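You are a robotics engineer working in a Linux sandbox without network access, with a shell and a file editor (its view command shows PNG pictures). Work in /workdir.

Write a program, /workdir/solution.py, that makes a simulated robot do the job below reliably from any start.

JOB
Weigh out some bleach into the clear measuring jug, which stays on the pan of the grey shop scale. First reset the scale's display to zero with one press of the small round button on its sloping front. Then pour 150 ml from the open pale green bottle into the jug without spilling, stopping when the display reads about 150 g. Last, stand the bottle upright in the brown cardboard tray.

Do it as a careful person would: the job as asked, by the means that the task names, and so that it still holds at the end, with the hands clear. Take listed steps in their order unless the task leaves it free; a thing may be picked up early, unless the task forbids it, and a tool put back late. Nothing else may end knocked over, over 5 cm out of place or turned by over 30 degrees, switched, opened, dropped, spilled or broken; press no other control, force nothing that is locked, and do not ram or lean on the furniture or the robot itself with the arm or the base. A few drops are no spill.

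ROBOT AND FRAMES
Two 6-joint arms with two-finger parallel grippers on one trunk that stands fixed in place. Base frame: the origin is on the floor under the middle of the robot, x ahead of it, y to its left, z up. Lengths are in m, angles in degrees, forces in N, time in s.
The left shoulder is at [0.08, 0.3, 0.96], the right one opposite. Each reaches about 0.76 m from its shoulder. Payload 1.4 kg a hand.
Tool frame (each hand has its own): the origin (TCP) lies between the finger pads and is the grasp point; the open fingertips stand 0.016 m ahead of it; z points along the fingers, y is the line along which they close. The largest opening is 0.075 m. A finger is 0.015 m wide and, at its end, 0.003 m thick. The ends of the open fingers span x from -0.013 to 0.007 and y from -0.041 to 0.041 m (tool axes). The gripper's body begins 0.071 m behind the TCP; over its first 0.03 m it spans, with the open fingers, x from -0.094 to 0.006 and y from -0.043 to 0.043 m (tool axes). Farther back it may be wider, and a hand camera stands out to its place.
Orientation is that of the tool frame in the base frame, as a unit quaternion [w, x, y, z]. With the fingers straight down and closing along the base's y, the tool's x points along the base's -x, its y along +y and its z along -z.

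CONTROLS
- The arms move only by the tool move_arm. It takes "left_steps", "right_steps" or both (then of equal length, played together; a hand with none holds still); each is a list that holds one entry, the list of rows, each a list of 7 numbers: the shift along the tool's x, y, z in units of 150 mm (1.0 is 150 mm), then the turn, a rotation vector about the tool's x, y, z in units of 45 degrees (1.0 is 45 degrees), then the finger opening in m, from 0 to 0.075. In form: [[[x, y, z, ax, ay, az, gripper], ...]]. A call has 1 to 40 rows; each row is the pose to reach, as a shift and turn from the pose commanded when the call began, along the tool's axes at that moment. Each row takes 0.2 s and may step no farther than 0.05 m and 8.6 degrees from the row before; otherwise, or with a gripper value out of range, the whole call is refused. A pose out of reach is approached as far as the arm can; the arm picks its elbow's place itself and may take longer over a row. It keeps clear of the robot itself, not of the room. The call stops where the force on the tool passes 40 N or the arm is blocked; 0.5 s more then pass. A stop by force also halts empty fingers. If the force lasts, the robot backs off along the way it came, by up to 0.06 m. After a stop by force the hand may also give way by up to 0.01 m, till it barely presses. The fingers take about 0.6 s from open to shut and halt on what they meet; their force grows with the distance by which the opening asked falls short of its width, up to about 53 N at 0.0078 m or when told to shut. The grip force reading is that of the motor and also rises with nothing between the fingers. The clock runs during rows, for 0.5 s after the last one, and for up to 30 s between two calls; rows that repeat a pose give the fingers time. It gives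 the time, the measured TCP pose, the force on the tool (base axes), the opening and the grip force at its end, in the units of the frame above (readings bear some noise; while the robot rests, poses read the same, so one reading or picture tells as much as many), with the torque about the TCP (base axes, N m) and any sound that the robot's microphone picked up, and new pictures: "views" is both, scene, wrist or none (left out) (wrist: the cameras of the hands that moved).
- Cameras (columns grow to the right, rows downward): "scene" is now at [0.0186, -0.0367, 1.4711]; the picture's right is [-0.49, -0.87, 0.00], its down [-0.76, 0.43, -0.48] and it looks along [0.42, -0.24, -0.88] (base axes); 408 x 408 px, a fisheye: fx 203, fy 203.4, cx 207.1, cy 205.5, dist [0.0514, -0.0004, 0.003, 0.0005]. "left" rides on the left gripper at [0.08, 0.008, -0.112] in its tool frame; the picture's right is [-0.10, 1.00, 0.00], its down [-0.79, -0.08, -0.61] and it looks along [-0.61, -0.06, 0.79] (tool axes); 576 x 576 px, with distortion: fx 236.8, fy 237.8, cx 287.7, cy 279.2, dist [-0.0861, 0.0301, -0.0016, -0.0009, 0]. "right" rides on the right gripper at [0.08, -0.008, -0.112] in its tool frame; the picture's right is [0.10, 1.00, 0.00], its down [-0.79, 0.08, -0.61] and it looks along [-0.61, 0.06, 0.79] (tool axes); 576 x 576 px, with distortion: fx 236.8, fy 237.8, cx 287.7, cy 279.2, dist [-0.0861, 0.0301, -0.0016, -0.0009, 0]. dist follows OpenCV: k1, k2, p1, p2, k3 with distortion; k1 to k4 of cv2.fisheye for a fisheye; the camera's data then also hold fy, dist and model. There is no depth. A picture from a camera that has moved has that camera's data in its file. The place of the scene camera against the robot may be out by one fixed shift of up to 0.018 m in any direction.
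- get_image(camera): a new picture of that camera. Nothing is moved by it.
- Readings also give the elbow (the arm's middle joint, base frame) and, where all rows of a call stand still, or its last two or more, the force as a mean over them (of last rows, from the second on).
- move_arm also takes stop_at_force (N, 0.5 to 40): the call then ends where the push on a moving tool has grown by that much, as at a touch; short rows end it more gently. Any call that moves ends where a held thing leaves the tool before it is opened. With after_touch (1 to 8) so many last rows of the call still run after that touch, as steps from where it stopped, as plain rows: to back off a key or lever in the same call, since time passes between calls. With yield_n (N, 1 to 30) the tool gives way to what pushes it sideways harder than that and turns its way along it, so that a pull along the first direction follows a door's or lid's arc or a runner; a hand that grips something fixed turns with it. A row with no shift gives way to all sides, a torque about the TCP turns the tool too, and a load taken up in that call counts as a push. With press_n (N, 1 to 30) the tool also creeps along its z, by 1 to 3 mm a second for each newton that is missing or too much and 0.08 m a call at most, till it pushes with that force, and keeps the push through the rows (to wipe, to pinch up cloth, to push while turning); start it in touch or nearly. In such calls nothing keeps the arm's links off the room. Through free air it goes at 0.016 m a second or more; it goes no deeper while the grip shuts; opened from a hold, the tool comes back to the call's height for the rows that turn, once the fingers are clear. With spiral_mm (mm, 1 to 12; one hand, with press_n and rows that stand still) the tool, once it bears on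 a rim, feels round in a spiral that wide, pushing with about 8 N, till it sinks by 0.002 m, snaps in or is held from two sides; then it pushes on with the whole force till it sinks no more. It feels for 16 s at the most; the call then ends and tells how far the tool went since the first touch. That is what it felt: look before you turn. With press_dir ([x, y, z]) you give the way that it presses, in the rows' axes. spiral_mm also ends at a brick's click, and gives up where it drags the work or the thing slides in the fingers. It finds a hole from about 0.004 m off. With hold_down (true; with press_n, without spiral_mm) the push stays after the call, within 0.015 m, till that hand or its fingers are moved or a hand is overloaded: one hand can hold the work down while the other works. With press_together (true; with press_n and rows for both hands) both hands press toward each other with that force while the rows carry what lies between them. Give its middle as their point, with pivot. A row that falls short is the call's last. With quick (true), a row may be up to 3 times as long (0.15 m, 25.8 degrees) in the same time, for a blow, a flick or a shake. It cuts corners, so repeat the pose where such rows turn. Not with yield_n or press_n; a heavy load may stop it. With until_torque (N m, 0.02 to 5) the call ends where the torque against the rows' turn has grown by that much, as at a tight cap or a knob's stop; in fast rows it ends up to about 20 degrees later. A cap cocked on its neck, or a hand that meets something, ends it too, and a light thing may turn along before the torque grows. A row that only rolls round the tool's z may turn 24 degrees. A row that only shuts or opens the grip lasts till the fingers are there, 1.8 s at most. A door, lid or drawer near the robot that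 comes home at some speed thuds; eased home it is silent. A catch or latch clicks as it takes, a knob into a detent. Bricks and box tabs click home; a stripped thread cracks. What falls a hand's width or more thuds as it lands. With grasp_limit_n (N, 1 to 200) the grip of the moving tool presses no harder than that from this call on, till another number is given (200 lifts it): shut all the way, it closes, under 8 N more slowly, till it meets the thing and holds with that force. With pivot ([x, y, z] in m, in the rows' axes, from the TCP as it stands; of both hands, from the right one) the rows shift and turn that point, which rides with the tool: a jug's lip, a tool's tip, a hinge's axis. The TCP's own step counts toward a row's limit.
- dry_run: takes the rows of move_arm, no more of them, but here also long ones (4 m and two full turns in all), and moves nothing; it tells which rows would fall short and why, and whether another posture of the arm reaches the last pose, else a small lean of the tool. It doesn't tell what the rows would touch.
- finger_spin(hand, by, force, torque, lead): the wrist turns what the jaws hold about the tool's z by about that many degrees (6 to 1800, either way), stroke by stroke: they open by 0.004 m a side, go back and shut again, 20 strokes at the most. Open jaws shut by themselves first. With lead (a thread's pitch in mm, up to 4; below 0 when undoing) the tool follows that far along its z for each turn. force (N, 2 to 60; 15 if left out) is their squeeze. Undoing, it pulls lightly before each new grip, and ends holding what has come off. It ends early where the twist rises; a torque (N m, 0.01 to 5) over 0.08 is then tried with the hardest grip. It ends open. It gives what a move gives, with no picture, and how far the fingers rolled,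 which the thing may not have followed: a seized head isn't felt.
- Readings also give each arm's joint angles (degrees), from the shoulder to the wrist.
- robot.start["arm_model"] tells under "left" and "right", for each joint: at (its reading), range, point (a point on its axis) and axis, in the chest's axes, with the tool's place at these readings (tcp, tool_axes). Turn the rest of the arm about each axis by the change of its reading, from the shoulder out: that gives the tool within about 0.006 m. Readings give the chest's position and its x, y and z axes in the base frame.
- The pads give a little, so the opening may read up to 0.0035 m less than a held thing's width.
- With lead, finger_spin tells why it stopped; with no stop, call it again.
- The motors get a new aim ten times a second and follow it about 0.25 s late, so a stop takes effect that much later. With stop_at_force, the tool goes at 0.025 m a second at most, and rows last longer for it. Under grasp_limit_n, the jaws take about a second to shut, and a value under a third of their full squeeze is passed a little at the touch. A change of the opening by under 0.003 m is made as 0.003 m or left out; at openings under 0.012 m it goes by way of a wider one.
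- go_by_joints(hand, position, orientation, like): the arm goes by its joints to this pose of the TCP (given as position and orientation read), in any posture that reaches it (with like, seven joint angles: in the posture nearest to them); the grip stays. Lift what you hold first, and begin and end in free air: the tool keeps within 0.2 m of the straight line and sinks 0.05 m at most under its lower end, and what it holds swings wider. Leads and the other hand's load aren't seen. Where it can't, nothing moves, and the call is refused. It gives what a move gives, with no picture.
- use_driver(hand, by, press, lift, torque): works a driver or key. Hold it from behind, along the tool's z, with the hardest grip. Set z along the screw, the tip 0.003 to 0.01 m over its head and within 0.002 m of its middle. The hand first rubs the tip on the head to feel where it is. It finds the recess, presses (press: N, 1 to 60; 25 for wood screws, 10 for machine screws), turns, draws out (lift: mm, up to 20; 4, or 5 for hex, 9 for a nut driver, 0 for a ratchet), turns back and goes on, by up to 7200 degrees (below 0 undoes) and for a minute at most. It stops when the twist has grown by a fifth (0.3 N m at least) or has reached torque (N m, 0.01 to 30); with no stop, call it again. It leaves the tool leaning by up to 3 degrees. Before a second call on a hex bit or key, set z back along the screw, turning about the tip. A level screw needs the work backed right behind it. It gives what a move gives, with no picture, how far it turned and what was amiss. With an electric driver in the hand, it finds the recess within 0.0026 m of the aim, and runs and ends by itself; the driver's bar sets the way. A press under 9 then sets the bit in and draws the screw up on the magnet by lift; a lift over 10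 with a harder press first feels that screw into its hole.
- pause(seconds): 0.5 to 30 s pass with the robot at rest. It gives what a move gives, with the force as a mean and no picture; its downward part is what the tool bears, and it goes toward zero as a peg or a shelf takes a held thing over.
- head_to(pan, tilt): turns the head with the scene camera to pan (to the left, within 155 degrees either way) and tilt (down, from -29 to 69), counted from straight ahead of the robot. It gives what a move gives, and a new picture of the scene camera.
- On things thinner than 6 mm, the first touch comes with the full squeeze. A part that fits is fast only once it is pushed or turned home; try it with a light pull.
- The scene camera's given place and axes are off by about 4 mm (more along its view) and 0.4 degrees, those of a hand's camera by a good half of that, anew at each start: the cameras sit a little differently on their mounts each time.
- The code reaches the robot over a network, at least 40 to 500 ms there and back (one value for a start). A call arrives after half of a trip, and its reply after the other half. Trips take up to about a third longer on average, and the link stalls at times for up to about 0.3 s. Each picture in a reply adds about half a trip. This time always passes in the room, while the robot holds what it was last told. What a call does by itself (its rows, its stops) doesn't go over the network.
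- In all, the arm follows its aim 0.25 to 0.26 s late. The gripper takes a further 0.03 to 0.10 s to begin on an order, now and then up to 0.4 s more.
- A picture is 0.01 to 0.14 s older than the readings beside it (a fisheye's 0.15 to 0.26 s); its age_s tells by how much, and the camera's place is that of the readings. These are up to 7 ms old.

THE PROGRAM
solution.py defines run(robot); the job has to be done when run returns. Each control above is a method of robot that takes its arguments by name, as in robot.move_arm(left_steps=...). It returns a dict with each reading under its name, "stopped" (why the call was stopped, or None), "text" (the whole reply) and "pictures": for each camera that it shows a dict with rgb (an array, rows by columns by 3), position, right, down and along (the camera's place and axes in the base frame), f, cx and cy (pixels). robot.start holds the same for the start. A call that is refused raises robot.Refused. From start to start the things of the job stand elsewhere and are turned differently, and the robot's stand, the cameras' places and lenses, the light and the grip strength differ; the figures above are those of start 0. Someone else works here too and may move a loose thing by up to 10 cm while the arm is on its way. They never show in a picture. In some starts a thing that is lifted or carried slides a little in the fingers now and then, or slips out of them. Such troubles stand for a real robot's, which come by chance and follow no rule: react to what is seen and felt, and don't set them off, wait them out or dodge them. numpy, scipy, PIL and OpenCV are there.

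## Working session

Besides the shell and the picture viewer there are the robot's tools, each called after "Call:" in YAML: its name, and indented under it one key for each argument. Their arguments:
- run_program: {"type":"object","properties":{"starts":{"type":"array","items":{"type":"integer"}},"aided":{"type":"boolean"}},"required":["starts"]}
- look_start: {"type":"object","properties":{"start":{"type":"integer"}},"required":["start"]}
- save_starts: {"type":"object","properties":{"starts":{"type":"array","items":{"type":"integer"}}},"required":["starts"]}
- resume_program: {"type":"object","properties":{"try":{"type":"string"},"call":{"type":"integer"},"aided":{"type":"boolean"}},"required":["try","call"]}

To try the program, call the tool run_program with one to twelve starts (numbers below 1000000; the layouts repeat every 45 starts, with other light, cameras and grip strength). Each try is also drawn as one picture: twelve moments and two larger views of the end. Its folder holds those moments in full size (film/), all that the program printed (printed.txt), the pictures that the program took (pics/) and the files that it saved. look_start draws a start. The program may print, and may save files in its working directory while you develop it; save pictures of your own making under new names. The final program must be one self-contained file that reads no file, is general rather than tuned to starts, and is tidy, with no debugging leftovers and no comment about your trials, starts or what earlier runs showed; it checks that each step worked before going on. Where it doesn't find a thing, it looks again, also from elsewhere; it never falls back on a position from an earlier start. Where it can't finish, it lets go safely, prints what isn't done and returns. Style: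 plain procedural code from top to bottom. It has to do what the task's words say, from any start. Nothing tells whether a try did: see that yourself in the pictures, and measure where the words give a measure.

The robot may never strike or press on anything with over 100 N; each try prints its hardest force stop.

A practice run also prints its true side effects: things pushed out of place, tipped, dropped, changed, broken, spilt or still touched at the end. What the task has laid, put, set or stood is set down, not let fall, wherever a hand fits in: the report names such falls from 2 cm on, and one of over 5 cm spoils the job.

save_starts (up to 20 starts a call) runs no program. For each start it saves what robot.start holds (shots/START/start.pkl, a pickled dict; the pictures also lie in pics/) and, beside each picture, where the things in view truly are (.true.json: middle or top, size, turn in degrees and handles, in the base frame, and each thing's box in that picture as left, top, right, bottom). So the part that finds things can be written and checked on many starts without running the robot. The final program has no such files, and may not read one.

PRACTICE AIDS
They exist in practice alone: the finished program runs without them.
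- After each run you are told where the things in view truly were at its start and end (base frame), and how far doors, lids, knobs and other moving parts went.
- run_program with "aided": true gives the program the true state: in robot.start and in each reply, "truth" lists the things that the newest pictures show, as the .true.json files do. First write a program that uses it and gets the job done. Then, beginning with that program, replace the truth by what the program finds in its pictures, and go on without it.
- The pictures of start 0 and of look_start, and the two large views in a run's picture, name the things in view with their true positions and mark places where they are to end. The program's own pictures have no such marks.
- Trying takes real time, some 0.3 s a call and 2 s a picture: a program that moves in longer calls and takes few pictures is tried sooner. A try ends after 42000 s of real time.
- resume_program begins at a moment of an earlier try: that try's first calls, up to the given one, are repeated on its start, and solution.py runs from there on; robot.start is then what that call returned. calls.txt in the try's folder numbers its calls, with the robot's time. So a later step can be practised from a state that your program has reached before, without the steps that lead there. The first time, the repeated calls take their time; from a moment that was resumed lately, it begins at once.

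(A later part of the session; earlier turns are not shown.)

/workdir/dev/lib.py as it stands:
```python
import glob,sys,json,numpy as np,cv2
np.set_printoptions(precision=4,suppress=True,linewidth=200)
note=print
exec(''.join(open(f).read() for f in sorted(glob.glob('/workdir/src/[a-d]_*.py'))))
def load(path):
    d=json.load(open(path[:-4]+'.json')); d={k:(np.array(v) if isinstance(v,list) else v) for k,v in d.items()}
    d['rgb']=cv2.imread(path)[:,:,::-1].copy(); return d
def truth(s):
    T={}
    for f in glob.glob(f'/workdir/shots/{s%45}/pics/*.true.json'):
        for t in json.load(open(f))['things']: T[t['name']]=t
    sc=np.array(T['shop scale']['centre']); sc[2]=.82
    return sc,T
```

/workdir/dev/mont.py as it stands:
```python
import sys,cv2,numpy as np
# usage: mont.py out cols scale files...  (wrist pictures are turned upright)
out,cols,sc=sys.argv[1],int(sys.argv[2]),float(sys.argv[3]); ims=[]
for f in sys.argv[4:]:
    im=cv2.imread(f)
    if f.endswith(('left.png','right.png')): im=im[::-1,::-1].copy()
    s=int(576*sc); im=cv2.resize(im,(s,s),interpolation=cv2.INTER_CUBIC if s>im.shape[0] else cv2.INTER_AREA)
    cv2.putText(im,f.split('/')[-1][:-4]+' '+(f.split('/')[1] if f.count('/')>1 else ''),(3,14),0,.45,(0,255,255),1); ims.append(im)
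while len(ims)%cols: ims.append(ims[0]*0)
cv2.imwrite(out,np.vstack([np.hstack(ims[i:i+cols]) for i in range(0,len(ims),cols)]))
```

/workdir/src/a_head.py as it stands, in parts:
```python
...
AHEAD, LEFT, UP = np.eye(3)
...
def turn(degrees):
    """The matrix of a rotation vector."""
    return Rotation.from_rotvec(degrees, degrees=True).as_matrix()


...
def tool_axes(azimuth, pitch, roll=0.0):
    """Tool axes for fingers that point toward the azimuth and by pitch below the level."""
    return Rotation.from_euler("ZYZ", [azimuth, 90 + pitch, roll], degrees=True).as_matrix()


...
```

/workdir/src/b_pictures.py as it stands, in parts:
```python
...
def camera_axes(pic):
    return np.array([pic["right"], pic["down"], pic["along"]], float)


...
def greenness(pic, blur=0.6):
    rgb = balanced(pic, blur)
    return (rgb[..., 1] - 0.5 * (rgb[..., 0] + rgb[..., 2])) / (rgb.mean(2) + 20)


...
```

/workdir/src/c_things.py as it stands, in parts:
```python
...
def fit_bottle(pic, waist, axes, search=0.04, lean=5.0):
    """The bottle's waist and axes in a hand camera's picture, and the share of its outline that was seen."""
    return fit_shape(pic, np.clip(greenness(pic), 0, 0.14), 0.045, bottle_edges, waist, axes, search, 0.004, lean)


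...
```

```bash
cd /workdir && cat > tmp/t20.py <<'E'
exec(open('dev/lib.py').read())
import re
def toolpose(pic,hand):
    # tool pose from camera data
    s=1 if hand=='left' else -1
    C=np.array([[-0.10*s,1,0],[-0.79,-0.08*s,-0.61],[-0.61,-0.06*s,0.79]])
    U,_,V=np.linalg.svd(C); C=U@V
    R=camera_axes(pic).T@C
    return pic['position']-R@[.08,.008*s,-.112],R
for d in ('011_start2','011_start20','011_start33'):
    fs=sorted(glob.glob(f'runs/{d}/pics/*_left.png')+glob.glob(f'runs/{d}/pics/*_right.png'))
    for f in fs:
        hand='left' if 'left' in f else 'right'
        pic=load(f); g=(greenness(pic)>.1).mean()
        if g<.03: continue
        p,R=toolpose(pic,hand)
        up=R@turn(-15*LEFT)@turn(-90*LEFT)
        w,a,s=fit_bottle(pic,p,up,0.03)
        print(f[5:],round(g,3),((w-p)@R*1000).round(1),(a[:,2]@R).round(3),round(s,2))
E
python3 tmp/t20.py
```

```text
011_start2/pics/035_left.png 0.03 [-22.   -1.   83.6] [-0.968 -0.004 -0.251] 1.0
011_start2/pics/037_left.png 0.04 [-13.9   0.3  59.9] [-0.966 -0.002 -0.257] 0.97
011_start2/pics/039_left.png 0.071 [3.1 0.7 6.8] [-0.937  0.032 -0.347] 0.51
011_start2/pics/045_left.png 0.066 [-0.2 -2.5 14. ] [-0.967 -0.015 -0.252] 0.44
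011_start2/pics/066_left.png 0.07 [-1.6 -0.8  3.3] [-0.961  0.006 -0.276] 0.59
011_start2/pics/078_right.png 0.031 [  8.4 -10.   40.3] [-0.965 -0.074 -0.253] 0.22
011_start2/pics/080_right.png 0.04 [-14.4  -3.   59.6] [-0.967 -0.002 -0.256] 0.94
011_start2/pics/082_right.png 0.071 [-0.1 -3.5  4.7] [-0.965 -0.004 -0.262] 0.64
011_start2/pics/088_right.png 0.067 [-2.4 -0.2 12.7] [-0.97   0.012 -0.245] 0.39
011_start2/pics/108_right.png 0.063 [-2.1  0.1 14.1] [-0.975  0.029 -0.222] 0.4
011_start20/pics/035_left.png 0.033 [-16.1   2.8  85.1] [-0.97  -0.002 -0.243] 0.95
011_start20/pics/038_left.png 0.04 [-14.8  -0.1  61.4] [-0.965 -0.006 -0.262] 0.95
011_start20/pics/040_left.png 0.077 [ 5.4 -3.5  4.7] [-0.963 -0.006 -0.268] 0.59
011_start20/pics/045_left.png 0.067 [ 4.3 -2.  16. ] [-0.947  0.016 -0.32 ] 0.39
011_start20/pics/064_left.png 0.078 [ 1.9 -6.6  5.3] [-0.969  0.005 -0.249] 0.55
011_start20/pics/078_right.png 0.031 [-11.4   0.5  58.7] [-0.974  0.004 -0.228] 0.83
011_start20/pics/080_right.png 0.055 [ 6.  -2.2  3.4] [-0.972  0.004 -0.237] 0.67
011_start20/pics/086_right.png 0.054 [ 3.9  2.2 12.1] [-0.944  0.026 -0.33 ] 0.33
011_start20/pics/107_right.png 0.055 [ 1.9 -1.  15.7] [-0.987  0.028 -0.159] 0.35
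011_start33/pics/034_left.png 0.031 [-20.6  -0.7 101.9] [-0.929 -0.003 -0.369] 0.39
011_start33/pics/036_left.png 0.051 [-18.8   2.1  51.1] [-0.964 -0.003 -0.265] 0.95
011_start33/pics/039_left.png 0.108 [ -7.9  -1.7 -15.2] [-0.955 -0.001 -0.298] 0.47
011_start33/pics/044_left.png 0.11 [ -8.2   0.2 -14.6] [-0.959 -0.008 -0.283] 0.47
011_start33/pics/065_left.png 0.106 [ -4.7   0.2 -19.8] [-0.936 -0.008 -0.352] 0.52
011_start33/pics/077_right.png 0.036 [-22.5  -1.2  84.6] [-0.963  0.009 -0.27 ] 0.95
011_start33/pics/079_right.png 0.048 [-10.5   0.3  57.3] [-0.969  0.003 -0.248] 0.99
011_start33/pics/081_right.png 0.082 [7.  3.5 2.4] [-0.944 -0.023 -0.328] 0.5
011_start33/pics/087_right.png 0.075 [7.6 1.  6.7] [-0.955 -0.011 -0.295] 0.44
011_start33/pics/109_right.png 0.08 [5.9 5.2 4.3] [-0.986 -0.051 -0.161] 0.28
```

```bash
cd /workdir && python3 dev/mont.py tmp/a.png 3 0.9 runs/011_start2/pics/082_right.png runs/011_start2/pics/088_right.png runs/011_start2/pics/108_right.png runs/011_start33/pics/036_left.png runs/011_start33/pics/039_left.png runs/011_start33/pics/044_left.png; grep -n -A12 "^bottle in scene" runs/011_start33/printed.txt | head -40 | cut -c1-200
```

```text
28:bottle in scene [0.7594 0.2345 0.9345] 0.6
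29-26 l t 37.0 p [0.617 0.251 0.978] lag [-3.  4. -1.] [-0.1  0.7  0.5] al [0. 0. 0. 0. 0. 0.] F [-5.  1. -1.] w 0.075  
30-   TRUTH bleach cap [0.85, 0.27, 0.83] tilt 0 yaw 0.0
31-bottle [0.7713 0.2222 0.8926] [ 0.0522 -0.0036  0.9986] 0.76
32-28 l t 39.9 p [0.679 0.233 0.898] lag [-3.  3.  1.] [0.2 0.7 0. ] al [0. 0. 0. 0. 0. 0.] F [-6.  2.  1.] w 0.075  
33-bottle [0.784  0.223  0.8965] [ 0.1586 -0.0271  0.987 ] 0.95
34-30 l t 41.7 p [0.724 0.229 0.91 ] lag [-1.  0.  4.] [-0.3 -0.5  0.2] al [0. 0. 0. 0. 0. 0.] F [-11.   1.   0.] w 0.075  
35-bottle [0.7791 0.2262 0.908 ] [ 0.1423 -0.0221  0.9896] 0.93
36-32 l t 43.8 p [0.778 0.225 0.915] lag [-1. -1.  7.] [-0.1 -0.5  0.5] al [0. 0. 0. 0. 0. 0.] F [-11.   0.  -0.] w 0.075  
37-33 l t 44.5 p [0.779 0.225 0.909] lag [-1. -2.  7.] [-0.3 -0.6  0.2] al [ 1.  1. -6.  0.  0. -0.] F [-15.   1.   0.] w 0.075  
38-35 l t 46.5 p [0.78  0.225 0.909] lag [ 0. -2.  7.] [-0.1 -0.9  0.1] al [ 1.  1. -6.  0.  0. -0.] F [-3. -0.  1.] w 0.0674  
39-   TRUTH yellow-stickered bleach bottle [0.768, 0.229, 0.921] tilt 2 yaw -80.0
40-36 l t 48.7 p [0.774 0.225 0.912] lag [ -7.  -0. -41.] [0.4 4.7 0.1] al [ 1.  1. 19. -0. -3. -0.] F [ 9. -1. -4.] w 0.0674  
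--
74:bottle in scene [0.4814 0.2325 0.9345] 0.52
75-61 r t 82.8 p [0.396 0.12  0.981] lag [ 1. -3.  1.] [-0.1  0.3 -0.8] al [0. 0. 0. 0. 0. 0.] F [-1. -4.  0.] w 0.0748  
76-bottle [0.4907 0.2329 0.9561] [-0.0868  0.0001  0.9962] 0.9
77-63 r t 85.0 p [0.433 0.16  0.955] lag [-2. -3.  4.] [-0.2  0.5 -0. ] al [0. 0. 0. 0. 0. 0.] F [-3. -5.  1.] w 0.0748  
78-64 r t 85.8 p [0.434 0.161 0.949] lag [-2. -3.  1.] [-0.3  0.8 -0.1] al [ 2.  3. -3.  0. -0.  0.] F [-4. -4.  1.] w 0.0748  
79-bottle [0.4894 0.2298 0.9541] [-0.0933 -0.0061  0.9956] 0.95
80-66 r t 87.2 p [0.454 0.184 0.953] lag [-0. -2.  6.] [ 0.7 -0.1 -0.1] al [ 2.  3. -3.  0. -0.  0.] F [-4. -4.  1.] w 0.0748  
81-bottle [0.4893 0.2297 0.9531] [-0.096  -0.0124  0.9953] 0.98
82-68 r t 89.3 p [0.491 0.231 0.957] lag [-0. -1.  7.] [ 0.8 -0.3 -0. ] al [ 2.  3. -3.  0. -0.  0.] F [-6. -7.  1.] w 0.0748  
83-70 r t 91.2 p [0.491 0.232 0.958] lag [ 0. -0.  8.] [ 0.8 -0.3  0.1] al [ 2.  3. -3.  0. -0.  0.] F [-2. -2.  1.] w 0.0622  
84-   TRUTH yellow-stickered bleach bottle [0.498, 0.221, 0.92] tilt 4 yaw -82.0
85-71 r t 93.6 p [0.489 0.229 0.961] lag [ -3.  -5. -44.] [-4.2  3.6 -0.2] al [ 2.  3. 22.  3. -3.  0.] F [-1. -2. -5.] w 0.0619  
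86-72 r t 94.8 p [0.49  0.228 0.963] lag [ -4.  -9. -61.] [-6.5  5.5 -0.2] al [ 3.  5. 41.  4. -4.  0.] F [-1. -2. -7.] w 0.0619  
```

View /workdir/tmp/a.png

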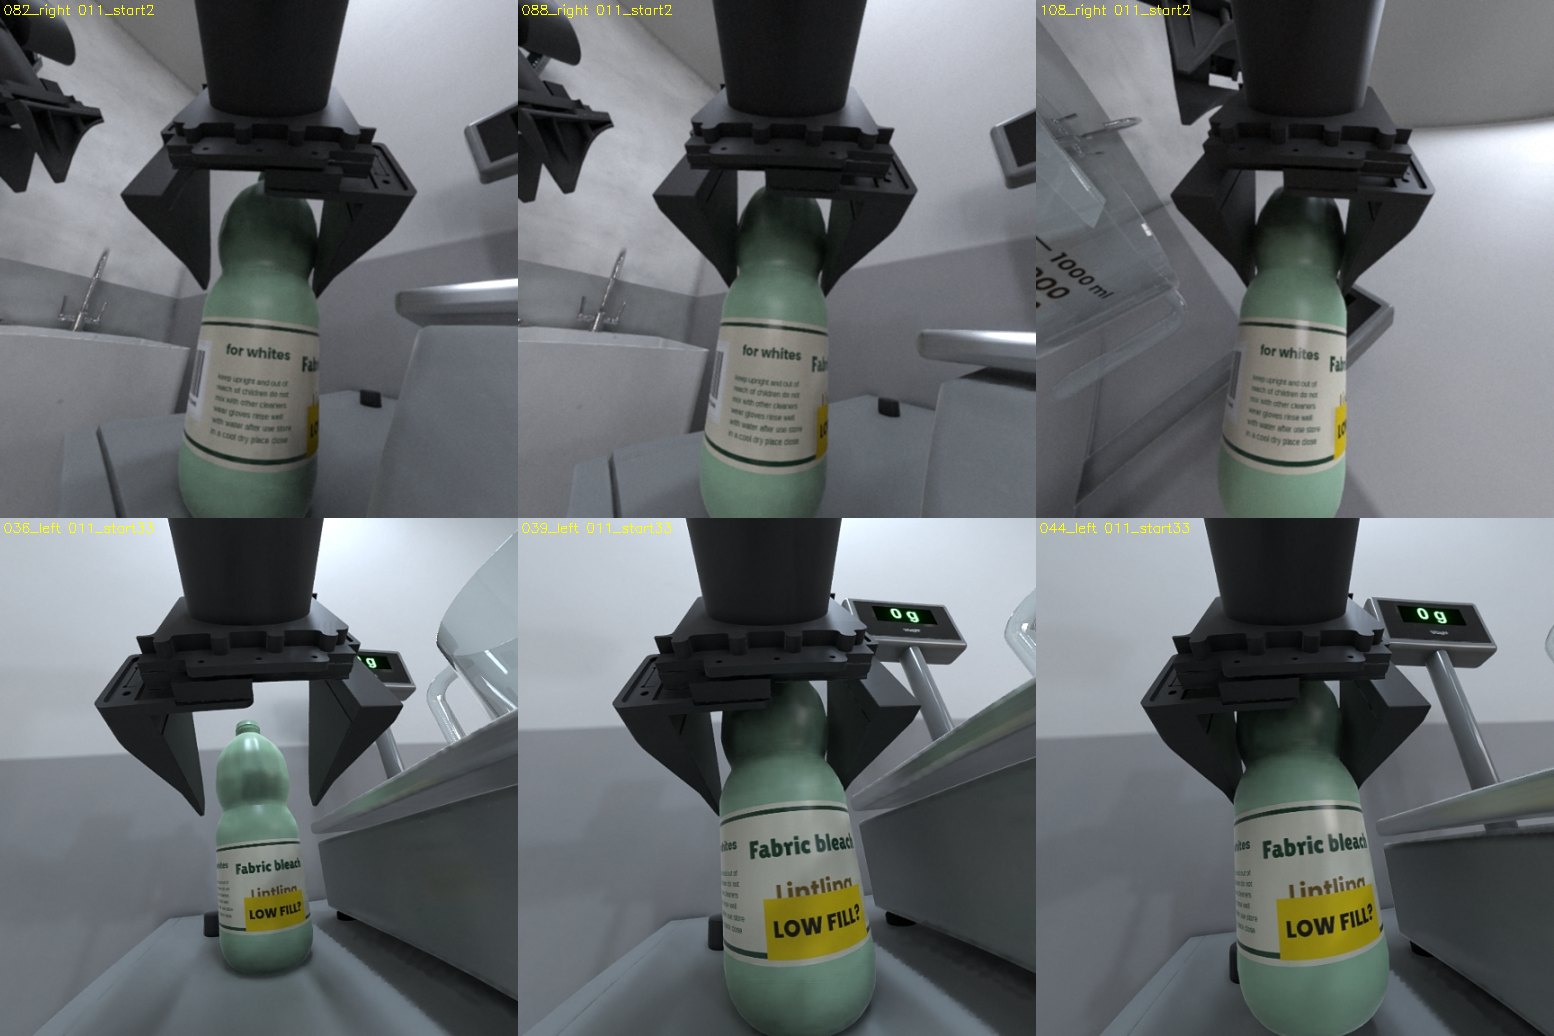

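```bash
cd /workdir && cat > tmp/t21.py <<'E'
exec(open('dev/lib.py').read())
sys.path.insert(0,'dev'); from ik import ik,D
print(D['arm_model']['left']['range'])
S=sorted({tuple(truth(s)[0].round(3)) for s in range(45)}); print(S)
for sc in [(.64,-.1,.82),(.64,.05,.82),(.69,-.1,.82),(.69,0,.82)]:
    sc=np.array(sc)
    p,R=sc+[-.12,.17,.39],tool_axes(-35,12); cam=p+R@[.08,.008,-.112]
    for dp in (-9,0,9):
        for da in (-4,4):
            sw=turn(da*UP)@turn(dp*R[:,1])
            q,e=ik('left',cam+sw@(p-cam)+[.02,-.015,0],sw@R); print(sc,dp,da,q.round(0),round(e,1))
E
python3 tmp/t21.py
```

```text
[[-148.0, 173.0], [-88.0, 118.0], [0.0, 0.0], [2.0, 175.0], [-88.0, 88.0], [2.0, 178.0], [-118.0, 118.0]]
[(np.float64(0.64), np.float64(-0.1), np.float64(0.82)), (np.float64(0.64), np.float64(-0.05), np.float64(0.82)), (np.float64(0.64), np.float64(0.0), np.float64(0.82)), (np.float64(0.64), np.float64(0.05), np.float64(0.82)), (np.float64(0.69), np.float64(-0.1), np.float64(0.82)), (np.float64(0.69), np.float64(-0.05), np.float64(0.82)), (np.float64(0.69), np.float64(0.0), np.float64(0.82))]
[ 0.64 -0.1   0.82] -9 -4 [23.  6.  0. 83.  4. 74. -1.] 0.0
[ 0.64 -0.1   0.82] -9 4 [24.  6.  0. 83.  4. 83. -0.] 0.0
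[ 0.64 -0.1   0.82] 0 -4 [24. 13.  0. 71. 19. 75. -3.] 0.0
[ 0.64 -0.1   0.82] 0 4 [24. 13.  0. 71. 18. 83. -1.] 0.0
[ 0.64 -0.1   0.82] 9 -4 [24. 20.  0. 57. 34. 76. -5.] 0.0
[ 0.64 -0.1   0.82] 9 4 [25. 21.  0. 57. 33. 84. -2.] 0.0
[0.64 0.05 0.82] -9 -4 [-1.  0.  0. 89.  5. 50. -3.] 0.0
[0.64 0.05 0.82] -9 4 [-0. -0.  0. 90.  4. 59. -2.] 0.0
[0.64 0.05 0.82] 0 -4 [ 1.  6.  0. 79. 21. 53. -9.] 0.0
[0.64 0.05 0.82] 0 4 [ 1.  5.  0. 80. 19. 61. -7.] 0.0
[0.64 0.05 0.82] 9 -4 [  3.  12.   0.  67.  36.  57. -15.] 0.0
[0.64 0.05 0.82] 9 4 [  3.  12.   0.  68.  33.  64. -11.] 0.0
[ 0.69 -0.1   0.82] -9 -4 [20. 17.  0. 69.  6. 71. -1.] 0.0
[ 0.69 -0.1   0.82] -9 4 [21. 17.  0. 69.  6. 80. -1.] 0.0
[ 0.69 -0.1   0.82] 0 -4 [21. 25.  0. 54. 23. 72. -4.] 0.0
[ 0.69 -0.1   0.82] 0 4 [21. 25.  0. 54. 23. 81. -2.] 0.0
[ 0.69 -0.1   0.82] 9 -4 [22. 38.  0. 30. 44. 74. -6.] 0.0
[ 0.69 -0.1   0.82] 9 4 [22. 38.  0. 30. 44. 82. -3.] 0.0
[0.69 0.   0.82] -9 -4 [ 6. 12.  0. 76.  5. 57. -2.] 0.0
[0.69 0.   0.82] -9 4 [ 7. 11.  0. 77.  5. 66. -1.] 0.0
[0.69 0.   0.82] 0 -4 [ 8. 18.  0. 63. 22. 60. -7.] 0.0
[0.69 0.   0.82] 0 4 [ 8. 18.  0. 64. 21. 68. -5.] 0.0
[0.69 0.   0.82] 9 -4 [  9.  27.   0.  47.  40.  62. -12.] 0.0
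[0.69 0.   0.82] 9 4 [ 9. 27.  0. 48. 38. 70. -8.] 0.0
```

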